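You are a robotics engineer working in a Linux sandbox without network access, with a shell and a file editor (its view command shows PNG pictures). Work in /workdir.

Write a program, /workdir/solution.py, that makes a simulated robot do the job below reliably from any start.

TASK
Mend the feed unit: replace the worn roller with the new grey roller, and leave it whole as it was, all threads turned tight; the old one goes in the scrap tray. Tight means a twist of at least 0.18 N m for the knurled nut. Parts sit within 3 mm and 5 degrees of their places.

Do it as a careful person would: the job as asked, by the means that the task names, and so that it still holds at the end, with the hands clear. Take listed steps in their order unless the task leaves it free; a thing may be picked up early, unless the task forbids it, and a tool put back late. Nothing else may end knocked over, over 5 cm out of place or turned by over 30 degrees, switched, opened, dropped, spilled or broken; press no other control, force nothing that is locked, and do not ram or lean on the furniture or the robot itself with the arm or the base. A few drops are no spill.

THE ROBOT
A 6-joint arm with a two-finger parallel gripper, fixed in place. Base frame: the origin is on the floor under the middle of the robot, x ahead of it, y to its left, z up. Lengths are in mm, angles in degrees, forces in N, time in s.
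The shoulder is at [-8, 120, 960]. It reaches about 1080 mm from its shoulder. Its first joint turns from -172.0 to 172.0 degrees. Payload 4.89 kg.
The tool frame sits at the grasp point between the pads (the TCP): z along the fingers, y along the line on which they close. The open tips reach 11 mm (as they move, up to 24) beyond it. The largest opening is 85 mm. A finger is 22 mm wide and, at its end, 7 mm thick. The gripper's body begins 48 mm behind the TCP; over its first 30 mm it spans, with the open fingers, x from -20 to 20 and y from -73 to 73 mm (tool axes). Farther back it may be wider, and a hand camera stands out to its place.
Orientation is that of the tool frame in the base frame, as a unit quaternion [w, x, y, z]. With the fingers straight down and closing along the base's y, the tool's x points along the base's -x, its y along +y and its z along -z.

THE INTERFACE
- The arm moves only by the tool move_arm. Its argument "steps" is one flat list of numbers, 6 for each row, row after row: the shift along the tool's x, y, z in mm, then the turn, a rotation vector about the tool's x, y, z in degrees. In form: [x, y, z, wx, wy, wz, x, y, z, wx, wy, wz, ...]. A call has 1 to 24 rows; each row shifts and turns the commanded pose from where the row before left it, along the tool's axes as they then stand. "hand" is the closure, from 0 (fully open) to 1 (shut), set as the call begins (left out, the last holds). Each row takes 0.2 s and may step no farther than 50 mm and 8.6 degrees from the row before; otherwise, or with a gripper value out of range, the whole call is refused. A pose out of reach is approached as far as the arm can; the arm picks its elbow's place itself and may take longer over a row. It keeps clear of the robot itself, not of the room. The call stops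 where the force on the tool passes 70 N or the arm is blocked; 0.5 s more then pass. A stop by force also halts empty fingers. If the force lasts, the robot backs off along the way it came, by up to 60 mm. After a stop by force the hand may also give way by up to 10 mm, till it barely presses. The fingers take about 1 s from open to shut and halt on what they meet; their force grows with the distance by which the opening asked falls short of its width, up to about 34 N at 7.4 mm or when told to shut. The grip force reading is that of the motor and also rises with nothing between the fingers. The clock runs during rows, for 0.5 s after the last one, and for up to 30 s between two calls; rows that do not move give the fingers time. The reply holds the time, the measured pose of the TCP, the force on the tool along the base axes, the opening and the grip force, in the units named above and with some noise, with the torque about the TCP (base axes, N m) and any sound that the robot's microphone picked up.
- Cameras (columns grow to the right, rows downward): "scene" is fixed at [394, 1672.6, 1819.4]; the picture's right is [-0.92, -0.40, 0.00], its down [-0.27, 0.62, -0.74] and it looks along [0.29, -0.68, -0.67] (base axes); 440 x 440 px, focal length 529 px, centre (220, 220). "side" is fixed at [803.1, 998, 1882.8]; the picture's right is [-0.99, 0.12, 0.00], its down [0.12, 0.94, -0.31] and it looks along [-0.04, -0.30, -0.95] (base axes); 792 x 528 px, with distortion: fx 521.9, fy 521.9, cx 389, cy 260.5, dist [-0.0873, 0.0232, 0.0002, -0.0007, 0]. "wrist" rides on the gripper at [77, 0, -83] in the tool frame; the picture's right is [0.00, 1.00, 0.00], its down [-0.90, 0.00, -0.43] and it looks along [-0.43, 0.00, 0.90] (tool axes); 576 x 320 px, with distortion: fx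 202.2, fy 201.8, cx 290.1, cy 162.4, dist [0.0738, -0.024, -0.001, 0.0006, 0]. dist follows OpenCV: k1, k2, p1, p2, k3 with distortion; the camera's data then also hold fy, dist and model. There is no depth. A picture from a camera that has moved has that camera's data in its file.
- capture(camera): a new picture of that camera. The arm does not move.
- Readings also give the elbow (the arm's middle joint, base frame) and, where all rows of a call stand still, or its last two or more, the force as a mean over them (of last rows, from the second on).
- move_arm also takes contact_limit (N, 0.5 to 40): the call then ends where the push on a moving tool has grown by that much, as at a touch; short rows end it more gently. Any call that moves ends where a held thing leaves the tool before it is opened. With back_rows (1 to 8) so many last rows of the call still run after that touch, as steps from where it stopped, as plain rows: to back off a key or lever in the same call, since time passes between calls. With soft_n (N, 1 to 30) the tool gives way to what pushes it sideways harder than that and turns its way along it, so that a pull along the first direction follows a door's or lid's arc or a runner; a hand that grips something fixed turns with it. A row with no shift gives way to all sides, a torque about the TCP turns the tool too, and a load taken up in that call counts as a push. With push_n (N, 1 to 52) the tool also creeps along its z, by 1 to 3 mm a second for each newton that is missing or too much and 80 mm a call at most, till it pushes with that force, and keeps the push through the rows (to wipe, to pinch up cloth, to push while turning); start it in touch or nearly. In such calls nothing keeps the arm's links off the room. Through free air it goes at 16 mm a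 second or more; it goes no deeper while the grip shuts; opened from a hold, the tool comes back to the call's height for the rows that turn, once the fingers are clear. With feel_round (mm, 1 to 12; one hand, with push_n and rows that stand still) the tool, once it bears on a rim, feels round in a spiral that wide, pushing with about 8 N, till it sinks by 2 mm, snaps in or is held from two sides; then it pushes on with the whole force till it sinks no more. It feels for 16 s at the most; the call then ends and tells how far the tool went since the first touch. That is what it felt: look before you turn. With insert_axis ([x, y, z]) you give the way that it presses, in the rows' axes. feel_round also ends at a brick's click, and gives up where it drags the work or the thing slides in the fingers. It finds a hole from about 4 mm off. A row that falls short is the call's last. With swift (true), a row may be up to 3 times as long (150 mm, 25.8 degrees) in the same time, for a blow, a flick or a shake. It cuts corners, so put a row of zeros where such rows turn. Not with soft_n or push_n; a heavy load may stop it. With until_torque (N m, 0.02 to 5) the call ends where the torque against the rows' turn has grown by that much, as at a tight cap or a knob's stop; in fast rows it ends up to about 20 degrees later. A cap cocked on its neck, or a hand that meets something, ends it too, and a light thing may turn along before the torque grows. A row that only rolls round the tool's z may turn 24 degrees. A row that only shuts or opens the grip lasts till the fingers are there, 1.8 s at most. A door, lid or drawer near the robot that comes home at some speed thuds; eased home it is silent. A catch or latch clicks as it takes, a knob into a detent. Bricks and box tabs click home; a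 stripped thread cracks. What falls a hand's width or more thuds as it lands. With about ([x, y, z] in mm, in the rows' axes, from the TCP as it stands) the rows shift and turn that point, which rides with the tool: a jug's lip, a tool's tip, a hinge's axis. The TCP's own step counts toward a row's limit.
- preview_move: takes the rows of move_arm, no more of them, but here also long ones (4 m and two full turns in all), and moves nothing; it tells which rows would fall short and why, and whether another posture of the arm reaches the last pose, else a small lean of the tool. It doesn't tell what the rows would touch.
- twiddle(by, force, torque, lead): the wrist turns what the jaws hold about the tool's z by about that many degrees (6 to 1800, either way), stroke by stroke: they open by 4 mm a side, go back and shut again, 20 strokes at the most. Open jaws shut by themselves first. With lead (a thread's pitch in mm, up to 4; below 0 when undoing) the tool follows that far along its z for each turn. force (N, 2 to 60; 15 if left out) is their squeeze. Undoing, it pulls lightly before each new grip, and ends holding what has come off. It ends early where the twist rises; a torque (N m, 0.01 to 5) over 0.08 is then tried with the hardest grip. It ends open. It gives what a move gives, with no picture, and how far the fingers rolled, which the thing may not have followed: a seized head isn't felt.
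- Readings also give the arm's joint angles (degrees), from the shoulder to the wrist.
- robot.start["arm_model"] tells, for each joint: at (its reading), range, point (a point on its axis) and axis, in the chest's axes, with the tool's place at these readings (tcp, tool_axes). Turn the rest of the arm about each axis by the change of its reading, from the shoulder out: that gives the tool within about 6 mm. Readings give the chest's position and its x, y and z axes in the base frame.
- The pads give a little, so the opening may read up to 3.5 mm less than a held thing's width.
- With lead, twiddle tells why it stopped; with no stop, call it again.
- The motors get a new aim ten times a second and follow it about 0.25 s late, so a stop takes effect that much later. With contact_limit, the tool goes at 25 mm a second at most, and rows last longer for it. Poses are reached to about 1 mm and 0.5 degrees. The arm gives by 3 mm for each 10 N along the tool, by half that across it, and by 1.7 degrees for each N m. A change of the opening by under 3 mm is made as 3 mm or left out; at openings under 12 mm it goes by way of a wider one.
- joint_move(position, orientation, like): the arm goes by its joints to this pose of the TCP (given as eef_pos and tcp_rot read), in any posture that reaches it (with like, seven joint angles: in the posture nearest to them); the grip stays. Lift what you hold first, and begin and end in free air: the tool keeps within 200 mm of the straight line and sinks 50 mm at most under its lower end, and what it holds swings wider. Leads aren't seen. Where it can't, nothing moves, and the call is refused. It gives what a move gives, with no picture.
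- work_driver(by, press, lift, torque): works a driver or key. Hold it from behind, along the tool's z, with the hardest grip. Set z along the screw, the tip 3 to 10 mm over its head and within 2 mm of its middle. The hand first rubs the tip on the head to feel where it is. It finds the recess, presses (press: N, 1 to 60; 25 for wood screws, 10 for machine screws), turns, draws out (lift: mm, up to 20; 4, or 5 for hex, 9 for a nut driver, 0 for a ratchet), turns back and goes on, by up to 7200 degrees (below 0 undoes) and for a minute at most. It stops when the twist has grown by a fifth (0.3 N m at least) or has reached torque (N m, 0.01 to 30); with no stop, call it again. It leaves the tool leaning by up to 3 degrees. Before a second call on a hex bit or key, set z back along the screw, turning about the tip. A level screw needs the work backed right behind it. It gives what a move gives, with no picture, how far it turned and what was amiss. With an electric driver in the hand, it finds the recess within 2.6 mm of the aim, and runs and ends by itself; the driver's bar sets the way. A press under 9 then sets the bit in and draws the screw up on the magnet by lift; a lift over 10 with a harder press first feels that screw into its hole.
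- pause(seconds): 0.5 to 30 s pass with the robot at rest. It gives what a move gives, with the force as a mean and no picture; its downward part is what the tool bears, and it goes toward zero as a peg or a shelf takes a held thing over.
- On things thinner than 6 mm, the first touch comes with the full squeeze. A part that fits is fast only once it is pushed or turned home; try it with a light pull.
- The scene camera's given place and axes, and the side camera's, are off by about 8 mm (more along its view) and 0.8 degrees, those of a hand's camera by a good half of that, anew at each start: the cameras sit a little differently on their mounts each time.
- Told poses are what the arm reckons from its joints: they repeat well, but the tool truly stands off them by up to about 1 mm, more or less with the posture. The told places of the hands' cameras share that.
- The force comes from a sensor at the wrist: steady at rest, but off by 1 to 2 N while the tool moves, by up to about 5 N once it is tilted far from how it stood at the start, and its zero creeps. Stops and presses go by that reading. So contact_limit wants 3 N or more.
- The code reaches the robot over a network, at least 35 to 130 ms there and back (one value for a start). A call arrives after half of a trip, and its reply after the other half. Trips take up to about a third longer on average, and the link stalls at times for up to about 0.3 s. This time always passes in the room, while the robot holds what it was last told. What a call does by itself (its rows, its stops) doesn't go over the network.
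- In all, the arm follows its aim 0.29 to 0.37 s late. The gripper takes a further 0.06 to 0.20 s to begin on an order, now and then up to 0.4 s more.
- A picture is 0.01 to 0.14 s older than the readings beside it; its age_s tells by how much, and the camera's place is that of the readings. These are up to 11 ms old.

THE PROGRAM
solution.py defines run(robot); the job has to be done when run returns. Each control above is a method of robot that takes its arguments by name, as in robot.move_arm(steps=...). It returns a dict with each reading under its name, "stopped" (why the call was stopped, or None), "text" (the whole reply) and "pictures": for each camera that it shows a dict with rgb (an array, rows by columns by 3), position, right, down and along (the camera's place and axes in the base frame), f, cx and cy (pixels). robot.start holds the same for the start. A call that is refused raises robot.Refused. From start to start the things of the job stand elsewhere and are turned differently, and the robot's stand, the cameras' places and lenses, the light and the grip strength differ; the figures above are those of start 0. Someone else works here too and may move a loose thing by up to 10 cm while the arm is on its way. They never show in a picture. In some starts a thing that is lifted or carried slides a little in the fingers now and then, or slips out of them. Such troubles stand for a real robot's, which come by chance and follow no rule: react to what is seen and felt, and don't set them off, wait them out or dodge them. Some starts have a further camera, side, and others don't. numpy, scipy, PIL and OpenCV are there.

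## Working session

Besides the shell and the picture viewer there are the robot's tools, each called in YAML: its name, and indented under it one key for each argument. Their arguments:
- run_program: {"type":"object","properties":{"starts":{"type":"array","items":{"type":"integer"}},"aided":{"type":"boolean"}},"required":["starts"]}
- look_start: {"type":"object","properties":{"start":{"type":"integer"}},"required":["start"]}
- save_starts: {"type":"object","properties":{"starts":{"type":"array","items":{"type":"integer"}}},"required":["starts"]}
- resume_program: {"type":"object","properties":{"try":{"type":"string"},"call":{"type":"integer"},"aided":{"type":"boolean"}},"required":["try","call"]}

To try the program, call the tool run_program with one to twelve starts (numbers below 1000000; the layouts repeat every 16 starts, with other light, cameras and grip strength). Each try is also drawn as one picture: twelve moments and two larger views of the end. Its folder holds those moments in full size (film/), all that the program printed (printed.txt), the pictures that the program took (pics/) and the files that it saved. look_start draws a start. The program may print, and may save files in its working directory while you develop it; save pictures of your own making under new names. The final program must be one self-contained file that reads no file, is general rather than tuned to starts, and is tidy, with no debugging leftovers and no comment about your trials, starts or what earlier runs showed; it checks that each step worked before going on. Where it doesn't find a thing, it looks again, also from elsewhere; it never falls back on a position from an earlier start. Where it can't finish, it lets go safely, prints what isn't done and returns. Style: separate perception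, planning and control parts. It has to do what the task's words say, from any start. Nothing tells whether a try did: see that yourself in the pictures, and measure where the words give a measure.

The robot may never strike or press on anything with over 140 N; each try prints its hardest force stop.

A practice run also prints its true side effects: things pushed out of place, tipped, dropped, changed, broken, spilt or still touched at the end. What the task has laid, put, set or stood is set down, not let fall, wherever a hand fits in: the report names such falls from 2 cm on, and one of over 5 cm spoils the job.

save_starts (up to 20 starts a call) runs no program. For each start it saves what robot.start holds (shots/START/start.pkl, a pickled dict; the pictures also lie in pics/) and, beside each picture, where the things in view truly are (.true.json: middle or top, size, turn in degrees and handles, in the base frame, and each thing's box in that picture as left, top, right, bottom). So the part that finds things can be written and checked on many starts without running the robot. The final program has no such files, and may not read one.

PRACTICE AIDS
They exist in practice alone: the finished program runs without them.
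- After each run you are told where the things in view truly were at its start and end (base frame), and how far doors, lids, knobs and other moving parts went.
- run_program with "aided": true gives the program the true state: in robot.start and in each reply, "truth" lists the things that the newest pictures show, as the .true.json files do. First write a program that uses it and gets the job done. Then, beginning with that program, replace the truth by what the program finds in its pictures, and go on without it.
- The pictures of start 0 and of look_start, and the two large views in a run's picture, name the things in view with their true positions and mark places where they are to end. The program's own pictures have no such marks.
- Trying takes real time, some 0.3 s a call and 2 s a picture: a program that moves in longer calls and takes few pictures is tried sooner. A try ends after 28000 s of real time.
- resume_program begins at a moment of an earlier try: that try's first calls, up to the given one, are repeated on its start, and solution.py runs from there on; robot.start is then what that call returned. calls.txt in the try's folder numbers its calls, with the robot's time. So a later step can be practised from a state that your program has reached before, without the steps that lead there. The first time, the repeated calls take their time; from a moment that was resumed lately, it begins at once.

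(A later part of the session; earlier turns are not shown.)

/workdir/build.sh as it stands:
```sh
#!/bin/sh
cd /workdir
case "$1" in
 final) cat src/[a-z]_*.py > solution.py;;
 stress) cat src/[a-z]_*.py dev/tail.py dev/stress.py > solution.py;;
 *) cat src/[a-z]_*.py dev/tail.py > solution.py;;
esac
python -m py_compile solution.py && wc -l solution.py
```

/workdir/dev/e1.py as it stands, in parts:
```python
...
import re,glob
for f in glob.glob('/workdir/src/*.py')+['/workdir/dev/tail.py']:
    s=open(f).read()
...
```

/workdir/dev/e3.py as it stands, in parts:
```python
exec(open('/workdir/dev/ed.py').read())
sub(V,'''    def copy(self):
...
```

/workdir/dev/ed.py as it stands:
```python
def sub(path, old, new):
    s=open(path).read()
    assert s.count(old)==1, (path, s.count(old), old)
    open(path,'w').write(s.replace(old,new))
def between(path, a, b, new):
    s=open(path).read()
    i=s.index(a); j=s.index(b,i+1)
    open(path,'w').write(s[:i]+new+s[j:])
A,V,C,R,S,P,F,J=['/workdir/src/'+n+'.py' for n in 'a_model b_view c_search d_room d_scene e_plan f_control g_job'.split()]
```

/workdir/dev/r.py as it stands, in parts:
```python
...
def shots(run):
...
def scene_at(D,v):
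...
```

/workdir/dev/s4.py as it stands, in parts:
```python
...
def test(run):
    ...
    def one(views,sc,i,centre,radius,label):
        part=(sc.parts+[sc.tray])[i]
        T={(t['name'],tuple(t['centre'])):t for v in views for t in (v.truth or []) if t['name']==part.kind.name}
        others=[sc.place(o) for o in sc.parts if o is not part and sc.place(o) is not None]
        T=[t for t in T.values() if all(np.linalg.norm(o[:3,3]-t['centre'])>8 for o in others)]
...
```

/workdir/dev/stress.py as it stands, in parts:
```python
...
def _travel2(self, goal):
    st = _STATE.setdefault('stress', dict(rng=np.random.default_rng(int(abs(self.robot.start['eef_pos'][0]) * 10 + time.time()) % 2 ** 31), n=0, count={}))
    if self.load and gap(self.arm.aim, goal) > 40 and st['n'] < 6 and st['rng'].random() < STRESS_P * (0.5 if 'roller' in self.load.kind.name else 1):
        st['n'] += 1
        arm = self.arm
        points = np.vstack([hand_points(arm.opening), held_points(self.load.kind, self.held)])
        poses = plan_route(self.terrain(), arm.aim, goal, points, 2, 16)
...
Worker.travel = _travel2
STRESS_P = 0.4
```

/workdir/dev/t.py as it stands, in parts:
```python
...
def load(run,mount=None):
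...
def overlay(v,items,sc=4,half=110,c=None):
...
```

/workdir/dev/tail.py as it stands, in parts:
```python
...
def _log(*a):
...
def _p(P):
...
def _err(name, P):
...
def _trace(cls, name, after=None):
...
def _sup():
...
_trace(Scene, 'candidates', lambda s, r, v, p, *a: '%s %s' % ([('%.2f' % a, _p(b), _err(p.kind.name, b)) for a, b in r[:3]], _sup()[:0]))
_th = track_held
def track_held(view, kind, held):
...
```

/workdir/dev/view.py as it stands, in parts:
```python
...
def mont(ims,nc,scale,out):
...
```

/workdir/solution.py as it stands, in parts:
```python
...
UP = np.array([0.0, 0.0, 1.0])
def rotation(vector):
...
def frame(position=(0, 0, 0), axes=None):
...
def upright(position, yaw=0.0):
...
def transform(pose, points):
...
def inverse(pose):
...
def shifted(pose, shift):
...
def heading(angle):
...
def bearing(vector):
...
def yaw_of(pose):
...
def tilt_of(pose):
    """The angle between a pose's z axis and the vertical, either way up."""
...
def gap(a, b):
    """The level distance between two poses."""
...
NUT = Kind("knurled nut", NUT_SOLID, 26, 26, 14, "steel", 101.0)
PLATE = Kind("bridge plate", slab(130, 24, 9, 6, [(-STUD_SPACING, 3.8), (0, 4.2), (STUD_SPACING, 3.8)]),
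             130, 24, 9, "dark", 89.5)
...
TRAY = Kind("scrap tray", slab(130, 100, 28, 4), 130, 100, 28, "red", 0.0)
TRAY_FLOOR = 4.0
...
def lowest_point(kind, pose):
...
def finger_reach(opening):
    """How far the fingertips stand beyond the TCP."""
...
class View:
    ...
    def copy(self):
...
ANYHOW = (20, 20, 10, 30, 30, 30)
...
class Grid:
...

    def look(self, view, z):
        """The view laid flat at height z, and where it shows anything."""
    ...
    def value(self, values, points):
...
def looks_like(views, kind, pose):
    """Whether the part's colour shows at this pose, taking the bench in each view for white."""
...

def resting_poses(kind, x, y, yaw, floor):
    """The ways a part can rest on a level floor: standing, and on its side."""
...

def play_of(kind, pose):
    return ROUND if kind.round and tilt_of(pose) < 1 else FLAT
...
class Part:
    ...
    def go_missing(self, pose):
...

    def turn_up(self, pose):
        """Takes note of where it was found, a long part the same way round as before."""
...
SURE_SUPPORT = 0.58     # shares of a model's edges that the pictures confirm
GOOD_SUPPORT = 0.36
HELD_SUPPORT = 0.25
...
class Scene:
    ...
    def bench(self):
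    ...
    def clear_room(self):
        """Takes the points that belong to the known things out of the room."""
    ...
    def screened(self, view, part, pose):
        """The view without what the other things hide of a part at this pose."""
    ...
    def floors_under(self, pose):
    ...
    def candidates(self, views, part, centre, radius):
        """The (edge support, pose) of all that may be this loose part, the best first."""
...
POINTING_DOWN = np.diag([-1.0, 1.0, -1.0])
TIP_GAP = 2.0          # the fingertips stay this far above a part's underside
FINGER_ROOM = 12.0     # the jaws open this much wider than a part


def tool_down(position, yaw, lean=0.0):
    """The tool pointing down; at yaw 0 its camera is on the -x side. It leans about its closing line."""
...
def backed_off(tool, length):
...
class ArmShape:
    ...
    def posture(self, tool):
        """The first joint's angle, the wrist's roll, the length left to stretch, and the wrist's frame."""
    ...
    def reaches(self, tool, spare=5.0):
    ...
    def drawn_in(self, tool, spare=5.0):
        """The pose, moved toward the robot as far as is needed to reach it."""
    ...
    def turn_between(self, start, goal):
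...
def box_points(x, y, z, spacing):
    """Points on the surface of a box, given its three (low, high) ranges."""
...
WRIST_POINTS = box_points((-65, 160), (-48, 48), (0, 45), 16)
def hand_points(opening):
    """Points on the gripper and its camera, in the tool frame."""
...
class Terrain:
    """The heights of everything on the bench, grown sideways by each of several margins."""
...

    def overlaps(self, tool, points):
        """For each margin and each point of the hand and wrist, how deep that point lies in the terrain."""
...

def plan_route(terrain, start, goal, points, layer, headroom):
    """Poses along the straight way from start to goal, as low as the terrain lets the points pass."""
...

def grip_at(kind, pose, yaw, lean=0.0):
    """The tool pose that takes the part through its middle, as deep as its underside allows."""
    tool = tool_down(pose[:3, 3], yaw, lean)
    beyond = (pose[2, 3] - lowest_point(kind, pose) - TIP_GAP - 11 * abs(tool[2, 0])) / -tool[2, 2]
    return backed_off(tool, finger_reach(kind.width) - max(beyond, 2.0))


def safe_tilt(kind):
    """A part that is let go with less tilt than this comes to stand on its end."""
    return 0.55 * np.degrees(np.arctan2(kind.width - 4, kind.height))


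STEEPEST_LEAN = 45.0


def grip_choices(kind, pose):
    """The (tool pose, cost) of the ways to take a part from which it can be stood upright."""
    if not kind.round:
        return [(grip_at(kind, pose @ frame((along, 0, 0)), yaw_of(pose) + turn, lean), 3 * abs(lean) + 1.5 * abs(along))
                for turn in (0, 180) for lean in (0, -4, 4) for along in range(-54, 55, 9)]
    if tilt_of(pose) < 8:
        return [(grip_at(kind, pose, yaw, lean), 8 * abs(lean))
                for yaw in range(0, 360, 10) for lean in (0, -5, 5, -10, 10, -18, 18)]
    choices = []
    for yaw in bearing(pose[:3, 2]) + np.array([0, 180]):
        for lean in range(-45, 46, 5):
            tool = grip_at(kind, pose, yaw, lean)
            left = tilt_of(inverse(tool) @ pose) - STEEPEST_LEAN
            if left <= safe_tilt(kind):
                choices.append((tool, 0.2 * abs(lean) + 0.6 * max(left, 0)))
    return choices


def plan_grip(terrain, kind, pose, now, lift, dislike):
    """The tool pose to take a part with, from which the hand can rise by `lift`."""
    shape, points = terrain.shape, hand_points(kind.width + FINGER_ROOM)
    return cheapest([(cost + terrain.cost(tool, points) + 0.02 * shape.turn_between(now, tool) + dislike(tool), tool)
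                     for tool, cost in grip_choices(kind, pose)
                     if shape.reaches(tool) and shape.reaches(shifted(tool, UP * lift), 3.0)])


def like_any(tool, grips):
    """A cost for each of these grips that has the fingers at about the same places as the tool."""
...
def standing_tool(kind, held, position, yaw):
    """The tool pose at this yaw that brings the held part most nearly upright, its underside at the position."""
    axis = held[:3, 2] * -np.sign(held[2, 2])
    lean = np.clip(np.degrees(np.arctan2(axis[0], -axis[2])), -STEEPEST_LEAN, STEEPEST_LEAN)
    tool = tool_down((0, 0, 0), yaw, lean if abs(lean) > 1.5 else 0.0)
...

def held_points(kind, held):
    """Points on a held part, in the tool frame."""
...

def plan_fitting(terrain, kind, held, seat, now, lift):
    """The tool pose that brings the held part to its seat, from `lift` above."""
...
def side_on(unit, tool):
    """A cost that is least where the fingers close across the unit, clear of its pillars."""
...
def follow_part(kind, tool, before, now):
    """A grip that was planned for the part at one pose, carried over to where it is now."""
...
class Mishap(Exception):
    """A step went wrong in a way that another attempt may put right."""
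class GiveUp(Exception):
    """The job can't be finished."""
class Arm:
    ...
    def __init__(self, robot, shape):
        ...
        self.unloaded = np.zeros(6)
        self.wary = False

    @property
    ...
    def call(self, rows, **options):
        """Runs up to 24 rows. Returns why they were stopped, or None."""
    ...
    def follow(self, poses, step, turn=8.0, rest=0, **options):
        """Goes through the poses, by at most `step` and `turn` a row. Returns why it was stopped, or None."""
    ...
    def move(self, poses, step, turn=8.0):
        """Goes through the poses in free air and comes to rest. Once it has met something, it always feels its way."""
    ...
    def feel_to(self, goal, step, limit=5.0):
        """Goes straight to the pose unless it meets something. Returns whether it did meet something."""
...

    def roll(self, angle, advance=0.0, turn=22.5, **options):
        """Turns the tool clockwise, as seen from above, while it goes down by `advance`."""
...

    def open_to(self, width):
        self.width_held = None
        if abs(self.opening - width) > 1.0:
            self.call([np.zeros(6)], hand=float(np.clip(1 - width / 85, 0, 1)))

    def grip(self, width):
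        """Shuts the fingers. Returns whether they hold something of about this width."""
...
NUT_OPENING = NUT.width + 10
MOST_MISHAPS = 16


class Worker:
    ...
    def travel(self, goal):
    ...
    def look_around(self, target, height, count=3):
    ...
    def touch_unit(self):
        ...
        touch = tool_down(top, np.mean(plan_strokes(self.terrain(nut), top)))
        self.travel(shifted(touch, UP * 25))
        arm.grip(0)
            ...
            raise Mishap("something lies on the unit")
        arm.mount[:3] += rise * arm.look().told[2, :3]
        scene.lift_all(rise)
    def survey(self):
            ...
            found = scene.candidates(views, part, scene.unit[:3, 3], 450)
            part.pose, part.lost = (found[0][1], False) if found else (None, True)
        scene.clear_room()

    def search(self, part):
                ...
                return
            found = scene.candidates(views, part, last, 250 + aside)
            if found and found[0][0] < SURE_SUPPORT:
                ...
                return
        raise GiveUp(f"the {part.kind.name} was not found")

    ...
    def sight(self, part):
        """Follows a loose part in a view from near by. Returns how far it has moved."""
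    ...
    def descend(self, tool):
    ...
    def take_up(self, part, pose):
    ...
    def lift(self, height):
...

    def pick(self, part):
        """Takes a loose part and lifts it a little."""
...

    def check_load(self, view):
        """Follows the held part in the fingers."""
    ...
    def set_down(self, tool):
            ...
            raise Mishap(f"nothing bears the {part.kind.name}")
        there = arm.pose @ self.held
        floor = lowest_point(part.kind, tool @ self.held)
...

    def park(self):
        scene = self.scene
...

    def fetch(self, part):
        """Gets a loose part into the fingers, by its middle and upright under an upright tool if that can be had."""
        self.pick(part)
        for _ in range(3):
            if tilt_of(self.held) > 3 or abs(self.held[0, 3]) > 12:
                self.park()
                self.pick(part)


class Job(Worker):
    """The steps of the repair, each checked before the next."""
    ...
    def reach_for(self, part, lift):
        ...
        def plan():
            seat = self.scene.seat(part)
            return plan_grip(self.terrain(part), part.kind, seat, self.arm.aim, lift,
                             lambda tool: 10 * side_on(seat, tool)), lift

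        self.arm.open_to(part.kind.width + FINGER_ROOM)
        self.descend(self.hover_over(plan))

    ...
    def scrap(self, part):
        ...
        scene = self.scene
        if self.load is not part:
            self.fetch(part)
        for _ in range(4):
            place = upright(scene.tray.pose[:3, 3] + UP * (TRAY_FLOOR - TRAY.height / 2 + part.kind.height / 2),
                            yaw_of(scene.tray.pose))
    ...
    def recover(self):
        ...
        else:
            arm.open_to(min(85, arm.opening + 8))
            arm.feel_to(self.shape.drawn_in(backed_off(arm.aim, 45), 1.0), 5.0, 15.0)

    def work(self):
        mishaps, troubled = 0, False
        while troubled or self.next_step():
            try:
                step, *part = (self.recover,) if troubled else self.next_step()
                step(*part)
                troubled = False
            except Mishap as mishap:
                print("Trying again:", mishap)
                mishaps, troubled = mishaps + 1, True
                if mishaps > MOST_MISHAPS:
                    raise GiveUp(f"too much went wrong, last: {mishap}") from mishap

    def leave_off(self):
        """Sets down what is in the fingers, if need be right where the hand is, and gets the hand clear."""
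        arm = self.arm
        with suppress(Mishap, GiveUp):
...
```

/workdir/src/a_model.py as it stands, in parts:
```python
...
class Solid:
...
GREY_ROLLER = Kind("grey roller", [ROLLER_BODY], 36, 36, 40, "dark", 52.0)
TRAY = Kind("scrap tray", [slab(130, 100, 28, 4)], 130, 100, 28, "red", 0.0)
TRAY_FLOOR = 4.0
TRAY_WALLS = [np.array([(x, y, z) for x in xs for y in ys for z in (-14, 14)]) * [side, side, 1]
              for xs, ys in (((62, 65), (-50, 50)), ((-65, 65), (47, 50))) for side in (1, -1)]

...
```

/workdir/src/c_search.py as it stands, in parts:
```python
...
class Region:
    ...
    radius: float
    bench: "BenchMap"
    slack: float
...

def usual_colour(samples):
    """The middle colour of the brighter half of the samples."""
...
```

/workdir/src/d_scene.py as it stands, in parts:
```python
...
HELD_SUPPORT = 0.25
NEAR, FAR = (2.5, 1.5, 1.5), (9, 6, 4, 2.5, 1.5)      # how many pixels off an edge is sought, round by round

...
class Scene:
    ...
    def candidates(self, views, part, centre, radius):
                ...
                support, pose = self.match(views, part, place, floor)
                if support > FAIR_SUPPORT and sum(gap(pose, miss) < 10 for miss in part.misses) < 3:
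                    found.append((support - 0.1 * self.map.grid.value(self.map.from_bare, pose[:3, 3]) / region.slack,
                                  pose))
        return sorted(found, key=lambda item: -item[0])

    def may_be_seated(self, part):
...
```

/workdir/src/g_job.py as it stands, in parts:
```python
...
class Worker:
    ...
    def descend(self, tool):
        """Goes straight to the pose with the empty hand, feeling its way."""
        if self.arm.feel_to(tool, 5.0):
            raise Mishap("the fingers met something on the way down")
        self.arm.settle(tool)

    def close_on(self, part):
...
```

```bash
cd /workdir; cat > dev/e4.py <<'E'
exec(open('/workdir/dev/ed.py').read())
between(C,'def resting_poses','def play_of','''def on_its_side(kind, x, y, yaw, floor):
    return upright((x, y, floor + kind.width / 2), yaw) @ frame(axes=rotation([90, 0, 0]))


def resting_poses(kind, x, y, yaw, floor):
    """The ways a part can rest on a level floor: standing, on its head, and on its side."""
    poses = [upright((x, y, floor + kind.height / 2), yaw)]
    if kind is NUT:
        poses.append(poses[0] @ frame(axes=rotation([180, 0, 0])))
    turns = {NUT: range(0, 360, 30), PLATE: [yaw], TRAY: []}.get(kind, range(0, 180, 30))
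    return poses + [on_its_side(kind, x, y, turn, floor) for turn in turns]


def settled(kind, pose, floor):
    """How a part comes to rest when it is let go at this pose."""
    if off_upright(kind, pose) > 60:
        return on_its_side(kind, *pose[:2, 3], bearing(pose[:3, 2]) + 90, floor)
    return upright((*pose[:2, 3], floor + kind.height / 2), yaw_of(pose))


''')
sub(S,'''                if support > FAIR_SUPPORT and sum(gap(pose, miss) < 10 for miss in part.misses) < 3:
                    found.append((support - 0.1 * self.map.grid.value(self.map.from_bare, pose[:3, 3]) / region.slack,
                                  pose))
        return sorted(found, key=lambda item: -item[0])
''','''                support -= 0.1 * self.map.grid.value(self.map.from_bare, pose[:3, 3]) / region.slack
                if support > HELD_SUPPORT and sum(gap(pose, miss) < 10 for miss in part.misses) < 3:
                    found.append((support, pose))
        found.sort(key=lambda item: -item[0])
        return [item for rank, item in enumerate(found) if all(gap(item[1], pose) > 15 for _, pose in found[:rank])]

    def examine(self, views, part, pose):
        """The (edge support, pose) of a candidate in views from near by, where it may also prove to be tilted."""
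        floor = min(self.floors_under(pose), key=lambda height: abs(self.bench + height - lowest_point(part.kind, pose)))
        support, pose = self.match(views, part, (*pose[:2, 3], yaw_of(pose)), floor)
        views = self.screened(views, part, pose)
        tilted = best_fit(views, part.kind, [pose @ frame(axes=rotation(tip)) for tip in TIPS], ANYHOW, FAR[:2] + FAR)
        if part is not self.tray and tilted[0] > support + 0.1 and looks_like(views, part.kind, tilted[1]):
            return tilted
        return support, pose
''')
sub(S,'''NEAR, FAR = ''','''TIPS = [(0, 0, 0), (25, 0, 0), (-25, 0, 0), (0, 15, 0), (0, -15, 0)]
NEAR, FAR = ''')
sub(S,'''    def turn_up(self''','''    def rule_out(self, pose):
        self.misses += [pose] * 3

    def turn_up(self''')

# planning
sub(P,'''FINGER_ROOM = 12.0     # the jaws open this much wider than a part
''','''FINGER_ROOM = 12.0     # the jaws open this much wider than a part, or half as much in a narrow place
STEEPEST_LEAN = 45.0
''')
between(P,'    def overlaps(self','def plan_route','''    def depths(self, points):
        """For each margin and each of these points in the base frame, how deep it lies in the terrain."""
        index = self.grid.index(points)
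        return np.array([layer[index[:, 1], index[:, 0]] for layer in self.layers]) - points[:, 2]

    def overlaps(self, tool, points):
        """The same for points of the hand, given in the tool frame, and for those of the wrist."""
        return self.depths(np.vstack([transform(tool, points), transform(self.shape.posture(tool)[3], WRIST_POINTS)]))

    def penalty(self, depths):
        hits = np.sum(depths > 0, 1)
        return float(np.dot(self.PENALTIES, (hits > 0) + hits / 100))

    def cost(self, tool, points):
        return self.penalty(self.overlaps(tool, points))


''')
between(P,'def grip_at','def like_any','''def grip_at(kind, pose, yaw, lean=0.0):
    """The tool pose that takes the part through its middle, as deep as its underside allows."""
    tool = tool_down(pose[:3, 3], yaw, lean)
    under = pose[2, 3] - lowest_point(kind, pose) if kind.round else kind.height / 2
    room = under - TIP_GAP - 11 * abs(tool[2, 0])
    beyond = max(room / -tool[2, 2], 2.0)
    uphill = (beyond * -tool[2, 2] - room) * tool[2, 0]
    return shifted(backed_off(tool, finger_reach(kind.width) - beyond), 2 * uphill * tool[:3, 0])


def safe_tilt(kind):
    """A part that is let go with less tilt than this comes to stand on its end."""
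    return 0.55 * np.degrees(np.arctan2(kind.width - 4, kind.height))


def tilt_in_hand(kind, held):
    """How far from upright a held part is when the tool points down."""
    return off_upright(kind, frame(axes=POINTING_DOWN) @ held)


def approaches(kind, pose):
    """The (cost, yaw, lean) of the ways to come at a part so that it can be stood upright, or else on its side."""
    if not kind.round:
        return [(3 * abs(lean), yaw_of(pose) + turn, lean) for turn in (0, 180) for lean in (0, -4, 4, -12, 12)]
    if off_upright(kind, pose) < 8:
        return [(8 * abs(lean) ** 0.8, yaw, side * lean)
                for yaw in range(0, 360, 10) for lean in (0, 5, 10, 18, 30) for side in ((1, -1) if lean else (1,))]
    if off_upright(kind, pose) > 150:
        return [(0.0, yaw, side * STEEPEST_LEAN) for yaw in range(0, 360, 10) for side in (1, -1)]
    ways = []
    for yaw in bearing(pose[:3, 2]) + np.array([0, 180]):
        for lean in np.linspace(-STEEPEST_LEAN, STEEPEST_LEAN, 19):
            left = tilt_in_hand(kind, inverse(tool_down((0, 0, 0), yaw, lean)) @ pose) - STEEPEST_LEAN
            ways.append((0.2 * abs(lean) + 0.6 * max(left, 0) + 100 * (left > safe_tilt(kind)), yaw, lean))
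    return ways


def grip_choices(kind, pose):
    """The (cost, tool pose, opening) of the grips on a part, also off its middle, higher up and with little room."""
    choices = []
    for cost, yaw, lean in approaches(kind, pose):
        tool = grip_at(kind, pose, yaw, lean)
        way, offsets, rate = (heading(yaw), (0, -4, 4), 6) if kind.round else (pose[:3, 0], range(-54, 55, 9), 1.5)
        choices += [(cost + rate * abs(offset) + 2 * rise + 5 * (FINGER_ROOM - room),
                     shifted(tool, offset * way + rise * UP), kind.width + room)
                    for offset in offsets for room in (FINGER_ROOM, FINGER_ROOM / 2)
                    for rise in (0, 22, 28) if rise == 0 or rise < kind.height - 10]
    return sorted(choices, key=lambda choice: choice[0])


def plan_grip(terrain, kind, pose, now, lift, dislike):
    """The (cost, tool pose, opening) of the best grip on a part from which the hand can rise by `lift`."""
    shape, best, hands = terrain.shape, (np.inf, None, None), {}
    for cost, tool, opening in grip_choices(kind, pose):
        if cost < best[0] and shape.reaches(tool) and shape.reaches(shifted(tool, UP * lift), 3.0):
            if opening not in hands:
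                hands[opening] = hand_points(opening)
            cost += terrain.cost(tool, hands[opening]) + 0.02 * shape.turn_between(now, tool) + dislike(tool)
            best = min(best, (cost, tool, opening), key=lambda choice: choice[0])
    return best


def plan_drag(terrain, bench, kind, pose):
    """The (cost, tool pose, shift) with which the shut fingers press on a part and draw it into the open."""
    body, points, options = transform(pose, body_points(kind)), hand_points(0), [(np.inf, None, None)]
    body = body[body[:, 2] > pose[2, 3] - 1]
    top = body[np.linalg.norm(body[:, :2] - pose[:2, 3], axis=1) < 16, 2].max(initial=pose[2, 3])
    for shift in (35 * heading(angle) for angle in range(0, 360, 20)):
        cost = sum(terrain.penalty(terrain.depths(body + share * shift)) for share in (0.3, 0.6, 1.0)) / 3
        cost += 5 * max(0, 40 - bench.grid.value(bench.from_edge, body + shift).min())
        for yaw in range(0, 360, 20):
            tools = [tool_down((*(pose[:3, 3] + way)[:2], top + finger_reach(0)), yaw) for way in (0, shift)]
            if all(terrain.shape.reaches(shifted(tool, UP * 30)) for tool in tools):
                options.append((cost + sum(terrain.cost(tool, points) for tool in tools), tools[0], shift))
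    return min(options, key=lambda option: option[0])


''')
sub(P,'''    axis = held[:3, 2] * -np.sign(held[2, 2])
''','''    axis = held[:3, 2] if kind is NUT or held[2, 2] < 0 else -held[:3, 2]
''')
between(P,'def held_points','def plan_fitting','''def body_points(kind):
    """Points all over a part, in its own frame."""
    ranges = [(-size / 2, size / 2) for size in (kind.length, kind.width, kind.height)]
    return kind.hull if kind.round else box_points(*ranges, 6)


''')
# control
sub(F,'''        self.wary = False
''','''        self.wary = self.shut = False
''')
sub(F,'''    def roll(self''','''    def drag(self, shift):
        """Presses down on what is under the fingers and draws it along by this shift."""
        self.call([np.zeros(6)] * 2, push_n=8)
        self.aim = self.pose
        self.follow([shifted(self.aim, shift)], 3.0, push_n=8, contact_limit=15.0)
        self.aim = self.pose

    def roll(self''')
sub(F,'''    def open_to(self, width):
        self.width_held = None
''','''    def open_to(self, width):
        self.width_held, self.shut = None, False
''')
between(F,'    def grip(self','    def look','''    def close(self):
        self.width_held, self.shut = None, True
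        self.unloaded = np.append(self.reply["force"], self.reply["moment"])
        self.call([np.zeros(6)], hand=1.0)

    def grip(self, width):
        """Shuts the fingers. Returns whether they hold something of about this width."""
        self.close()
        if abs(self.opening - width + 0.7) < 3.0:
            self.width_held = self.opening
        return self.width_held is not None

''')
# job
sub(J,'MOST_MISHAPS = 16\n','MOST_STEPS = 80        # the job takes about 15 steps when nothing goes wrong\n')
sub(J,'held_points(self.load.kind, self.held)])','transform(self.held, body_points(self.load.kind))])')
between(J,'        self.travel(shifted(touch, UP * 25))','        arm.mount[:3]','''        above = self.shape.drawn_in(shifted(touch, UP * 40))
        self.travel(above)
        arm.close()
        if not arm.follow([shifted(touch, UP * 28), shifted(touch, -UP * 28)], 2.5, contact_limit=4.0):
            raise Mishap("the nut's top was not felt")
        rise = arm.pose[2, 3] - touch[2, 3]
        arm.move([shifted(above, UP * min(rise, 0))], 15)
''')
sub(J,'''            part.pose, part.lost = (found[0][1], False) if found else (None, True)
''','''            part.lost = not found or found[0][0] < GOOD_SUPPORT + 0.05
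            part.pose = None if part.lost else found[0][1]
''')
between(J,'            found = scene.candidates(views, part, last, 250 + aside)','        raise GiveUp(f"the {part.kind.name} was not','''            for support, pose in scene.candidates(views, part, last, 250 + aside)[:2]:
                if support < SURE_SUPPORT or part.kind is NUT:
                    support, pose = scene.examine(self.look_around(pose[:3, 3], 50 + part.kind.length), part, pose)
                if support > GOOD_SUPPORT:
                    part.turn_up(pose)
                    scene.clear_room()
                    return
                part.rule_out(pose)
''')
between(J,'    def pick(self','    def check_load','''    def drag(self, part, tool, shift):
        """Draws a part out of a place where the fingers can't get round it."""
        arm = self.arm
        self.travel(shifted(tool, UP * 30))
        arm.close()
        if arm.feel_to(shifted(tool, -UP * 8), 3.0, 4.0):
            arm.drag(shift)
        part.go_missing(shifted(part.pose, shift))
        part.grips = []
        arm.move([shifted(arm.aim, UP * 30)], 12)

    def pick(self, part):
        """Takes a loose part and lifts it a little, or else draws it into the open."""
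        arm, kind = self.arm, part.kind
        for _ in range(4):
            terrain = self.terrain(part)
            cost, tool, opening = plan_grip(terrain, kind, part.pose, arm.aim, kind.height + 25,
                                            lambda tool: like_any(tool, part.grips))
            if cost + 100 * len(part.grips) > Terrain.PENALTIES[0]:
                drag_cost, *drag = plan_drag(terrain, self.scene.map, kind, part.pose)
                if drag_cost < cost + 100 * len(part.grips):
                    return self.drag(part, *drag)
            if tool is None:
                raise GiveUp(f"the {kind.name} is out of reach")
            arm.open_to(opening)
            self.travel(self.shape.drawn_in(backed_off(tool, kind.height + 25), 3.0))
            planned = part.pose
            if self.sight(part) < 8:
                break
        tool = follow_part(kind, tool, planned, part.pose)
        part.grips.append(tool)
        arm.move([backed_off(tool, kind.height + 10)], 15)
        self.descend(tool)
        if self.sight(part) > 4:
            raise Mishap(f"the {kind.name} has moved")
        if not arm.grip(kind.width):
            part.go_missing(part.pose)
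            raise Mishap(f"the fingers missed the {kind.name}")
        self.take_up(part, part.pose)
        self.lift(25)

''')
between(J,'        there = arm.pose @ self.held','    def park','''        floor = TRAY_FLOOR if TRAY_FLOOR in self.scene.floors_under(tool @ self.held) else 0.0
        part.pose = settled(part.kind, arm.pose @ self.held, self.scene.bench + floor)
        self.let_go()
        part.lost = tilt_of(tool) > 20
        if not part.lost:
            self.sight(part)

''')
between(J,'    def fetch','class Job','''    def fetch(self, part):
        """Returns whether it got the part upright and by its middle; if not, the part now lies more handily."""
        self.pick(part)
        if self.load and (tilt_in_hand(part.kind, self.held) > 3 or abs(self.held[0, 3]) > 12
                          or self.held[2, 3] > finger_reach(part.kind.width) + 2):
            self.park()
        return self.load is not None


''')
sub(J,'''            return plan_grip(self.terrain(part), part.kind, seat, self.arm.aim, lift,
                             lambda tool: 10 * side_on(seat, tool)), lift

        self.arm.open_to(part.kind.width + FINGER_ROOM)
''','''            _, tool, opening = plan_grip(self.terrain(part), part.kind, seat, self.arm.aim, lift,
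                                         lambda tool: 10 * side_on(seat, tool) + 300 * tilt_of(tool))
            self.arm.open_to(opening or self.arm.opening)
            return tool, lift

''')
sub(J,'''        if self.load is not part:
            self.fetch(part)
''','''        if self.load is not part and not self.fetch(part):
            return
''')
sub(J,'''        self.fetch(part)
        self.put_on(part)
''','''        if not self.fetch(part):
            return
        self.put_on(part)
''')
sub(J,'''            arm.open_to(min(85, arm.opening + 8))
''','''            arm.open_to(arm.opening + 8 * arm.shut)
''')
between(J,'    def work(self','    def leave_off','''    def work(self):
        """Takes step after step till all is done; after a mishap the hand is first got clear."""
        troubled = False
        for _ in range(MOST_STEPS):
            step = (self.recover,) if troubled else self.next_step()
            if step is None:
                return
            try:
                step[0](*step[1:])
                troubled = False
            except Mishap as mishap:
                print("Trying again:", mishap)
                troubled = True
        raise GiveUp("too much went wrong")

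''')
sub('/workdir/dev/stress.py','held_points(self.load.kind, self.held)','transform(self.held, body_points(self.load.kind))')
sub('/workdir/dev/tail.py','''_th = track_held''','''_trace(Scene, 'examine', lambda s, r, v, p, *a: '%.2f %s up %.0f %s %s' % (r[0], _p(r[1]), off_upright(p.kind, r[1]), _err(p.kind.name, r[1]), _sup()))
_pg = plan_grip
def plan_grip(*a):
    t0 = time.process_time(); r = _pg(*a); _log('= plan_grip %.0f' % r[0], _p(r[1]), r[2], 'cpu %.1f' % (time.process_time() - t0)); return r
_th = track_held''')
E
python dev/e4.py; ./build.sh final; python dev/undef.py solution.py | grep -v "shadows\|unused local"; cat dev/t5.py
```

```text
2147 solution.py
long 931 121
long 2079 122
exec(open('/workdir/dev/t.py').read())
import json
for s in range(16):
    d=pickle.load(open(f'shots/{s}/start.pkl','rb')); th={}
    for f in glob.glob(f'shots/{s}/pics/*.true.json'):
        for t in json.load(open(f))['things']: th[t['name']]=t
    sh=ArmShape(d); sc=Scene(); u=th['feed unit']; sc.unit=upright(np.array(u['centre'])-[0,0,51],u['yaw'])
    sc.grey.pose=upright(th['grey roller']['centre']); sc.tray.pose=upright(np.array(th['scrap']['top'])+[0,0,10],th['scrap']['yaw'])
    T=lambda w=None: Terrain(sh,sc.unit[:3,3],sc.room,sc.bodies(w))
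    now=tool_of(d); t0=time.time()
    dr=plan_draw(sh,sc.unit); sc.unit=shifted(sc.unit,dr)
    g=plan_grip(T(sc.grey),GREY_ROLLER,sc.grey.pose,now,65,lambda t:0)
    st=plan_strokes(T(sc.nuts[0]),grip_at(NUT,sc.seat(sc.nuts[0]),0)[:3,3])
    out=plan_outlooks(T(),sc.unit[:3,3],165,4)
    held=in_fingers(g,sc.grey.pose)
    sp=plan_scrapping(T(),WORN_ROLLER,frame((0,0,4.8),POINTING_DOWN),shifted(sc.tray.pose,UP*10),now)
    r=plan_route(T(),out[0],backed_off(g,65),hand_points(48),3,20)
    print(s,np.round(sh.posture(now)[:3],1),d['joint angles'][0],d['joint angles'][6],'draw',round(np.linalg.norm(dr)),'grip',g[:3,3].round(),round(tilt_of(g)),round(T(sc.grey).cost(g,hand_points(48))),'held',held[:3,3].round(1),round(tilt_of(held)),np.round(st),len(out),out[0][2,3],'scrap',sp[:3,3].round(),len(r),round(max(p[2,3] for p in r)),round(time.time()-t0,1))
print(sh.span,sh.side,sh.wrist,sh.hand,sh.origin)
```

```bash
cd /workdir; cat > dev/e5.py <<'E'
exec(open('/workdir/dev/ed.py').read())
sub(P,'''    uphill = (beyond * -tool[2, 2] - room) * tool[2, 0]
    return shifted(backed_off(tool, finger_reach(kind.width) - beyond), 2 * uphill * tool[:3, 0])
''','''    uphill = (beyond * -tool[2, 2] - room) / np.copysign(max(abs(tool[2, 0]), 0.5), tool[2, 0])
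    return shifted(backed_off(tool, finger_reach(kind.width) - beyond), uphill * tool[:3, 0])
''')
sub(J,'''        if self.arm.feel_to(tool, 5.0):
            raise Mishap("the fingers met something on the way down")
        self.arm.settle(tool)
''','''        arm = self.arm
        if arm.feel_to(tool, 5.0):
            if distance(arm.pose, tool) > 2.0:
                raise Mishap("the fingers met something on the way down")
            arm.follow([shifted(arm.aim, UP * 1.5)], 5.0)
        arm.settle(tool)
''')
E
python dev/e5.py; cat > dev/p1.py <<'E'
exec(open('/workdir/dev/r.py').read())
def pp(P): return None if P is None else '[%.0f %.0f %.1f y%.0f t%.0f]'%(*P[:3,3],bearing(-P[:3,0]),tilt_of(P))
for run,i in (('015_start27',3),('016_start42',3),('016_start46',2)):
    D,V=shots(run); L=[v for v in V.values() if 'pick' in v.tag]; v=L[-1]; sc=scene_at(D,v); sh=ArmShape(D['start']); part=sc.parts[i]
    T=Terrain(sh,sc.unit[:3,3],sc.room,sc.bodies(part)); t0=time.time()
    c,tool,o=plan_grip(T,part.kind,part.pose,v.tool,part.kind.height+25,lambda t:0); t1=time.time()
    dc,dt,ds=plan_drag(T,sc.map,part.kind,part.pose)
    print(run,part.kind.name,pp(part.pose),'grip',round(c),pp(tool),o,'%.1fs'%(t1-t0),'drag',round(dc),pp(dt),ds,'%.1fs'%(time.time()-t1))
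D,V=shots('016_start47'); v=[v for v in V.values() if v.n>=346][0]; sc=scene_at(D,v); sh=ArmShape(D['start'])
for kind,pose in ((NUT,resting_poses(NUT,514,412,0,sc.bench)[1]),(BUSH,resting_poses(BUSH,514,412,0,sc.bench)[2]),(GREY_ROLLER,resting_poses(GREY_ROLLER,514,412,0,sc.bench)[3]),(PLATE,upright((514,412,sc.bench+15),20)@frame(axes=rotation([0,12,0])))):
    part=[p for p in sc.nuts if not p.fitted][0]; part.lost=True
    for k in range(3):
        T=Terrain(sh,sc.unit[:3,3],sc.room,sc.bodies(part)); t0=time.time()
        c,tool,o=plan_grip(T,kind,pose,v.tool,kind.height+25,lambda t:0); held=in_fingers(tool,pose)
        low=transform(tool,hand_points(kind.width))[:,2].min()-sc.bench
        print(kind.name,'off',round(off_upright(kind,pose)),'grip',round(c),pp(tool),o,'low %.1f'%low,'held',held[:3,3].round(1),round(tilt_in_hand(kind,held)),'%.1fs'%(time.time()-t0))
        if tilt_in_hand(kind,held)<3: break
        park=plan_parking(T,sc.map,kind,held,tool,sc.unit,np.vstack([filled(b) for b in sc.bodies()]))
        print('   park',pp(park),'cost',T.cost(park,hand_points(kind.width+12)),'off',round(off_upright(kind,park@held)),'fall %.1f'%(lowest_point(kind,park@held)-sc.bench),'%.1fs'%(time.time()-t0)); pose=settled(kind,park@held,sc.bench)
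E
python dev/p1.py; sed -i 's/g=plan_grip(T(sc.grey),GREY_ROLLER,sc.grey.pose,now,65,lambda t:0)/g=plan_grip(T(sc.grey),GREY_ROLLER,sc.grey.pose,now,65,lambda t:0)[1]/' dev/t5.py; python dev/t5.py | cut -c 40-150
```

```text
015_start27 bridge plate [627 490 784.2 y-46 t0] grip 77 [652 463 805.8 y-46 t4] 36.0 0.1s drag 4 [627 490 812.6 y80 t0] [-32.89  11.97   0.  ] 0.2s
016_start42 bridge plate [588 538 783.3 y-33 t0] grip 674 [626 513 804.4 y147 t0] 30.0 0.2s drag 36 [588 538 811.7 y60 t0] [-35.   0.   0.] 0.2s
016_start46 brass bush [614 504 807.8 y-180 t0] grip 200 [605 503 829.8 y10 t30] 34.0 1.1s drag 88 [614 504 837.7 y-0 t0] [-32.89  11.97   0.  ] 0.2s
knurled nut off 180 grip 1 [503 414 805.8 y170 t45] 38.0 low 2.0 held [-5.9 -0.  21.5] 135 0.1s
   park [552 422 804.3 y135 t45] cost 0.0 off 90 fall 0.9 0.5s
knurled nut off 90 grip 18 [534 441 807.4 y135 t25] 38.0 low 2.0 held [ 0.   0.  16.5] 65 0.0s
   park [547 428 804.3 y135 t45] cost 0.0 off 20 fall 4.3 0.2s
knurled nut off 0 grip 0 [539 436 804.9 y170 t0] 38.0 low 2.0 held [ 0.   0.  18.5] 0 0.0s
brass bush off 90 grip 11 [522 399 805.9 y120 t45] 34.0 low 2.0 held [ 0.3  0.  21.7] 45 0.0s
   park [536 440 804.4 y165 t45] cost 0.0 off 0 fall 3.9 0.5s
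brass bush off 0 grip 0 [551 436 805.1 y170 t0] 34.0 low 2.0 held [ 0.   0.  19.7] 0 0.0s
grey roller off 90 grip 10 [521 408 805.2 y150 t45] 48.0 low 1.9 held [ 0.  0. 11.] 45 0.0s
   park [543 438 807.2 y165 t45] cost 0.0 off 0 fall 0.0 0.3s
grey roller off 0 grip 0 [551 436 804.2 y170 t0] 48.0 low 2.0 held [0.  0.  4.8] 0 0.1s
bridge plate off 12 grip 3 [514 412 815.5 y20 t0] 36.0 low 12.5 held [ 0.   0.  21.1] 12 0.0s
   park [547 426 805.3 y-30 t12] cost 0.0 off 0 fall 0.7 0.1s
bridge plate off 0 grip 0 [551 424 805.0 y150 t0] 36.0 low 2.0 held [ 0.   0.  21.1] 0 0.0s
grip [726. 470. 805.] 0 0 held [0.  0.  4.8] 0 [-51. 129.] 4 945.0 scrap [837. 369. 809.] 39 945 0.3
grip [606. 444. 805.] 0 0 held [0.  0.  4.8] 0 [-49. 131.] 4 945.0 scrap [720. 290. 809.] 36 945 0.3
0 grip [727. 600. 805.] 0 0 held [0.  0.  4.8] 0 [-49. 131.] 4 945.0 scrap [833. 364. 809.] 35 945 0.3
grip [686. 390. 805.] 0 0 held [0.  0.  4.8] 0 [-53. 127.] 4 945.0 scrap [742. 254. 809.] 39 945 0.3
grip [656. 396. 805.] 0 0 held [0.  0.  4.8] 0 [-54. 126.] 4 945.0 scrap [775. 231. 809.] 29 945 0.3
 grip [674. 548. 805.] 0 0 held [0.  0.  4.8] 0 [-49. 131.] 4 945.0 scrap [774. 342. 809.] 32 945 0.3
grip [641. 479. 805.] 0 0 held [0.  0.  4.8] 0 [-47. 133.] 4 945.0 scrap [801. 312. 809.] 41 945 0.3
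0 grip [ 698. -326.  805.] 0 0 held [0.  0.  4.8] 0 [-112.   68.] 4 945.0 scrap [ 668. -477.  809.] 53 945 0.3
 grip [722. 508. 805.] 0 0 held [0.  0.  4.8] 0 [-54. 126.] 4 945.0 scrap [815. 303. 809.] 33 945 0.3
ip [753. 381. 805.] 0 0 held [0.  0.  4.8] 0 [-61. 119.] 4 945.0 scrap [822. 244. 809.] 33 945 0.3
 grip [769. 475. 805.] 0 0 held [0.  0.  4.8] 0 [-51. 129.] 4 945.0 scrap [803. 333. 809.] 41 945 0.3
 0 grip [835. 507. 806.] 5 0 held [0.  0.  5.7] 5 [-52. 128.] 4 945.0 scrap [873. 360. 809.] 42 945 0.3
 grip [692. 497. 805.] 0 0 held [0.  0.  4.8] 0 [-47. 133.] 4 945.0 scrap [831. 320. 809.] 36 945 0.3
2 grip [704. 507. 805.] 0 0 held [0.  0.  4.8] 0 [-48. 132.] 4 945.0 scrap [758. 357. 809.] 38 945 0.3
 grip [737. 564. 805.] 0 0 held [0.  0.  4.8] 0 [-56. 124.] 4 945.0 scrap [810. 430. 809.] 34 945 0.3
 grip [725. 405. 805.] 0 0 held [0.  0.  4.8] 0 [-55. 125.] 4 945.0 scrap [772. 271. 809.] 37 945 0.3
9999999 242.09889999999987 [ 60.1   0.  960.1]
```

```bash
cd /workdir; sed -i "s/if t\['name'\]==part.kind.name}/if t['name']==part.kind.name and 'centre' in t}/" dev/s4.py; python - <<'E'
s=open('/workdir/dev/s4.py').read()
s=s.replace("""        others=[sc.place(o)""","""        if part is sc.tray: T={0:dict(centre=np.array(t['top'])+[0,0,10],tilt=0) for v in views for t in (v.truth or []) if t['name']=='scrap'}
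        others=[sc.place(o)""")
open('/workdir/dev/s4.py','w').write(s)
E
OMP_NUM_THREADS=1 timeout 570 python dev/s4.py survey; grep grey dev/s4.txt | cut -c1-6,55-130
```

```text
18 plain of 32
13_16 survey scrap t [837 369 794] tilt 0 seen 9: ok  rank 0 sup 0.41 err 2.5 up 0 | false  1s
13_21 survey scrap t [774 342 794] tilt 0 seen 8: ok  rank 0 sup 0.54 err 2.3 up 0 | false  1s
15_24 survey scrap t [815 303 794] tilt 0 seen 8: ok  rank 0 sup 0.47 err 3.6 up 0 | false  1s
15_27 survey scrap t [873 360 794] tilt 0 seen 9: ok  rank 0 sup 0.46 err 2.9 up 0 | false  1s
15_29 survey scrap t [758 357 794] tilt 0 seen 8: ok  rank 0 sup 0.50 err 3.3 up 0 | false 0.27@3 1s
15_32 survey scrap t [837 369 794] tilt 0 seen 8: ok  rank 0 sup 0.46 err 1.9 up 0 | false  1s
15_36 survey scrap t [775 231 794] tilt 0 seen 9: ok  rank 0 sup 0.48 err 2.8 up 0 | false  1s
16_34 survey scrap t [833 364 794] tilt 0 seen 10: ok  rank 0 sup 0.45 err 1.1 up 0 | false  1s
16_35 survey scrap t [742 254 794] tilt 0 seen 9: ok  rank 0 sup 0.44 err 6.0 up 0 | false  1s
16_41 survey scrap t [822 244 794] tilt 0 seen 9: ok  rank 0 sup 0.50 err 2.4 up 0 | false 0.29@44 1s
16_42 survey scrap t [803 333 794] tilt 0 seen 8: ok  rank 0 sup 0.51 err 3.3 up 0 | false 0.31@40 1s
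16_44 survey scrap t [831 320 794] tilt 0 seen 8: ok  rank 0 sup 0.45 err 1.9 up 0 | false  1s
16_46 survey scrap t [810 430 794] tilt 0 seen 12: ok  rank 0 sup 0.37 err 3.0 up 0 | false  1s
16_47 survey scrap t [772 271 794] tilt 0 seen 8: ok  rank 0 sup 0.40 err 3.3 up 0 | false  1s
highest false ['0.26@25', '0.26@3', '0.26@4', '0.26@42', '0.27@3', '0.28@8', '0.29@0', '0.29@44', '0.31@40', '0.31@41', '0.31@6', '0.36@30']
13_16  rank 0 sup 0.67 err 1.0 up 0 | false 0.29@0 8s
13_21  rank 0 sup 0.78 err 0.4 up 0 | false  8s
15_23 ok  rank 0 sup 0.75 err 1.3 up 0 | false 0.26@42 8s
15_24  rank 0 sup 0.72 err 0.4 up 0 | false 0.26@25 0.26@27 8s
15_27  rank 0 sup 0.74 err 0.4 up 0 | false 0.31@6 0.28@39 9s
15_29  rank 0 sup 0.75 err 1.1 up 0 | false  7s
15_32  rank 0 sup 0.78 err 1.3 up 0 | false 0.28@8 0.26@21 9s
15_36  rank 0 sup 0.77 err 0.3 up 0 | false 0.36@30 0.28@26 9s
16_33  rank 0 sup 0.74 err 0.3 up 0 | false 0.26@4 8s
16_34  rank 0 sup 0.78 err 0.6 up 0 | false 0.26@3 9s
16_35  rank 0 sup 0.67 err 1.5 up 0 | false  6s
16_41  rank 0 sup 0.75 err 0.3 up 0 | false  7s
16_42  rank 0 sup 0.71 err 1.5 up 0 | false  7s
16_44  rank 0 sup 0.69 err 1.2 up 0 | false  8s
16_46  rank 0 sup 0.73 err 0.8 up 0 | false  9s
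16_47  rank 0 sup 0.65 err 1.0 up 0 | false  8s
```

```bash
cd /workdir; cat > dev/s6.py <<'E'
exec(open('/workdir/dev/r.py').read())
sets=[]
for run in ('016_start46','016_start47','016_start35','015_start24','015_start32','016_start34'):
    D,V=shots(run); L=list(V.values()); sv=[v for v in L if v.tag.startswith('survey')][:16]; nxt=[v for v in L if not v.tag.startswith('survey')]
    for v in sv: v.mount=nxt[0].mount; v.hide_fingers()
    t=[t for v in sv for t in v.truth if t['name']=='scrap'][0]; P=upright(np.array(t['top'])+[0,0,10],t['yaw']); P[2,3]=nxt[0].s['unit'][2,3]+14
    sets.append((seeing(sv,P[:3,3],4),P))
    if len(sets)==1: print(t)
if __name__=='__main__':
  ims=[]
  for views,P in sets[:2]:
    for v in views[:3]: ims.append(overlay(v,[(TRAY.solids,P)],sc=3,half=85))
  mont(ims,3,1,'dev/v.png')
E
python dev/s6.py
```

```text
{'name': 'scrap', 'top': [810.0, 430.0, 784.0], 'size': [124.0, 94.0], 'yaw': -39.0}
```

View /workdir/dev/v.png

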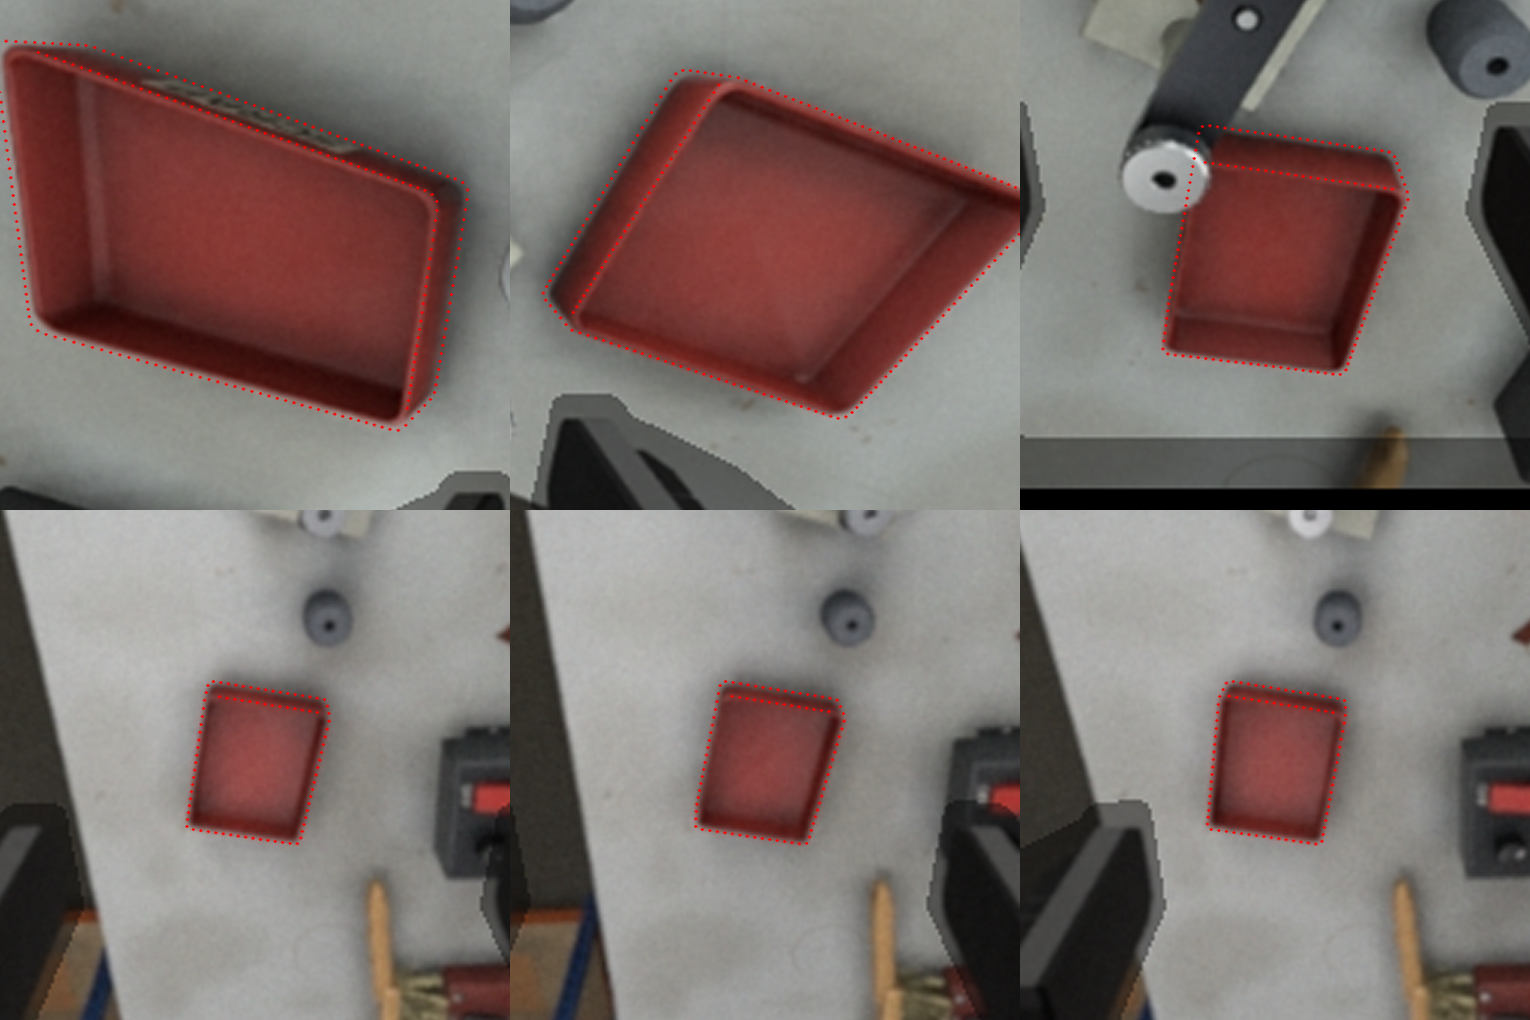

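```bash
cd /workdir; cat > dev/s7.py <<'E'
__name__='x'; exec(open('/workdir/dev/s6.py').read())
def tray(l,w,h,c,t):
    top=rounded_rectangle(l,w,c,h-14); bot=rounded_rectangle(l-2*t,w-2*t,c,-14)
    return [Solid(np.vstack([top,bot]),[(top,1),(bot,-1)])]
def ev(p):
    S=tray(*p); r=[]
    for views,P in sets:
        Q=fit_edges(views,S,P,FLAT,(3,2,1.5)); r.append((edge_support(views,S,Q)[0],gap(P,Q)))
    return np.array(r)
p=np.array([126,96,28,7,0.]); best=ev(p)[:,0].mean()
for it in range(4):
    for i,st in enumerate((1,1,1,2,0.7)):
        for d in (1,-1):
            q=p.copy(); q[i]+=d*st; b=ev(q)[:,0].mean()
            if b>best: best,p=b,q; break
    print(p,round(best,3))
print(ev(p).T)
E
python dev/s7.py
```

```text
Traceback (most recent call last):
  File "/workdir/dev/s7.py", line 1, in <module>
    __name__='x'; exec(open('/workdir/dev/s6.py').read())
                  ~~~~^^^^^^^^^^^^^^^^^^^^^^^^^^^^^^^^^^^
  File "<string>", line 1, in <module>
  File "<string>", line 1, in <module>
  File "<string>", line 5, in <module>
  File "/workdir/src/c_search.py", line 25, in <module>
    @dataclass
     ^^^^^^^^^
AttributeError: 'NoneType' object has no attribute '__dict__'. Did you mean: '__dir__'?
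```

```bash
cd /workdir; python - <<'E'
exec(open('/workdir/dev/ed.py').read())
s=open(C).read(); i=s.index('@dataclass\nclass Region'); j=s.index('def usual_colour'); reg=s[i:j]
open(C,'w').write(s[:i]+s[j:]); open(R,'a').write('\n\n'+reg.replace('"BenchMap"','BenchMap').rstrip()+'\n')
E
python dev/s7.py
```

```text
{'name': 'scrap', 'top': [810.0, 430.0, 784.0], 'size': [124.0, 94.0], 'yaw': -39.0}
[126.   97.   28.    7.    0.7] 0.738
[127.   97.   28.    7.    1.4] 0.739
[127.   97.   28.    7.    1.4] 0.739
[127.   97.   28.    7.    1.4] 0.739
[[0.7  0.81 0.72 0.8  0.68 0.72]
 [1.25 1.74 2.96 1.32 0.88 0.76]]
```

```bash
cd /workdir; sed -i 's/\[slab(130, 100, 28, 4)\], 130, 100, 28/[slab(126, 96, 28, 7)], 126, 96, 28/' src/a_model.py; sed -i 's/((62, 65), (-50, 50)), ((-65, 65), (47, 50))/((60, 64), (-49, 49)), ((-64, 64), (45, 49))/' src/a_model.py; sed -i "s/st\['n'\] < 6/st['n'] < 4/; s/^STRESS_P = 0.4/STRESS_P = 0.45/" dev/stress.py; cat >> dev/stress.py <<'E'
_pick = Worker.pick
def _pick2(self, part):
    st = _STATE['stress']
    if part not in st['count'] and 'roller' not in part.kind.name and st['rng'].random() < 0.25:
        _log('!! FORCED DRAG', part.kind.name); part.grips = [np.eye(4)] * 4
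    st['count'][part] = 1
    return _pick(self, part)
Worker.pick = _pick2
E
sed -i 's/^STRESS_P = 0.45/STRESS_P = 0.45/' dev/stress.py; ./build.sh stress
```

```text
2262 solution.py
```

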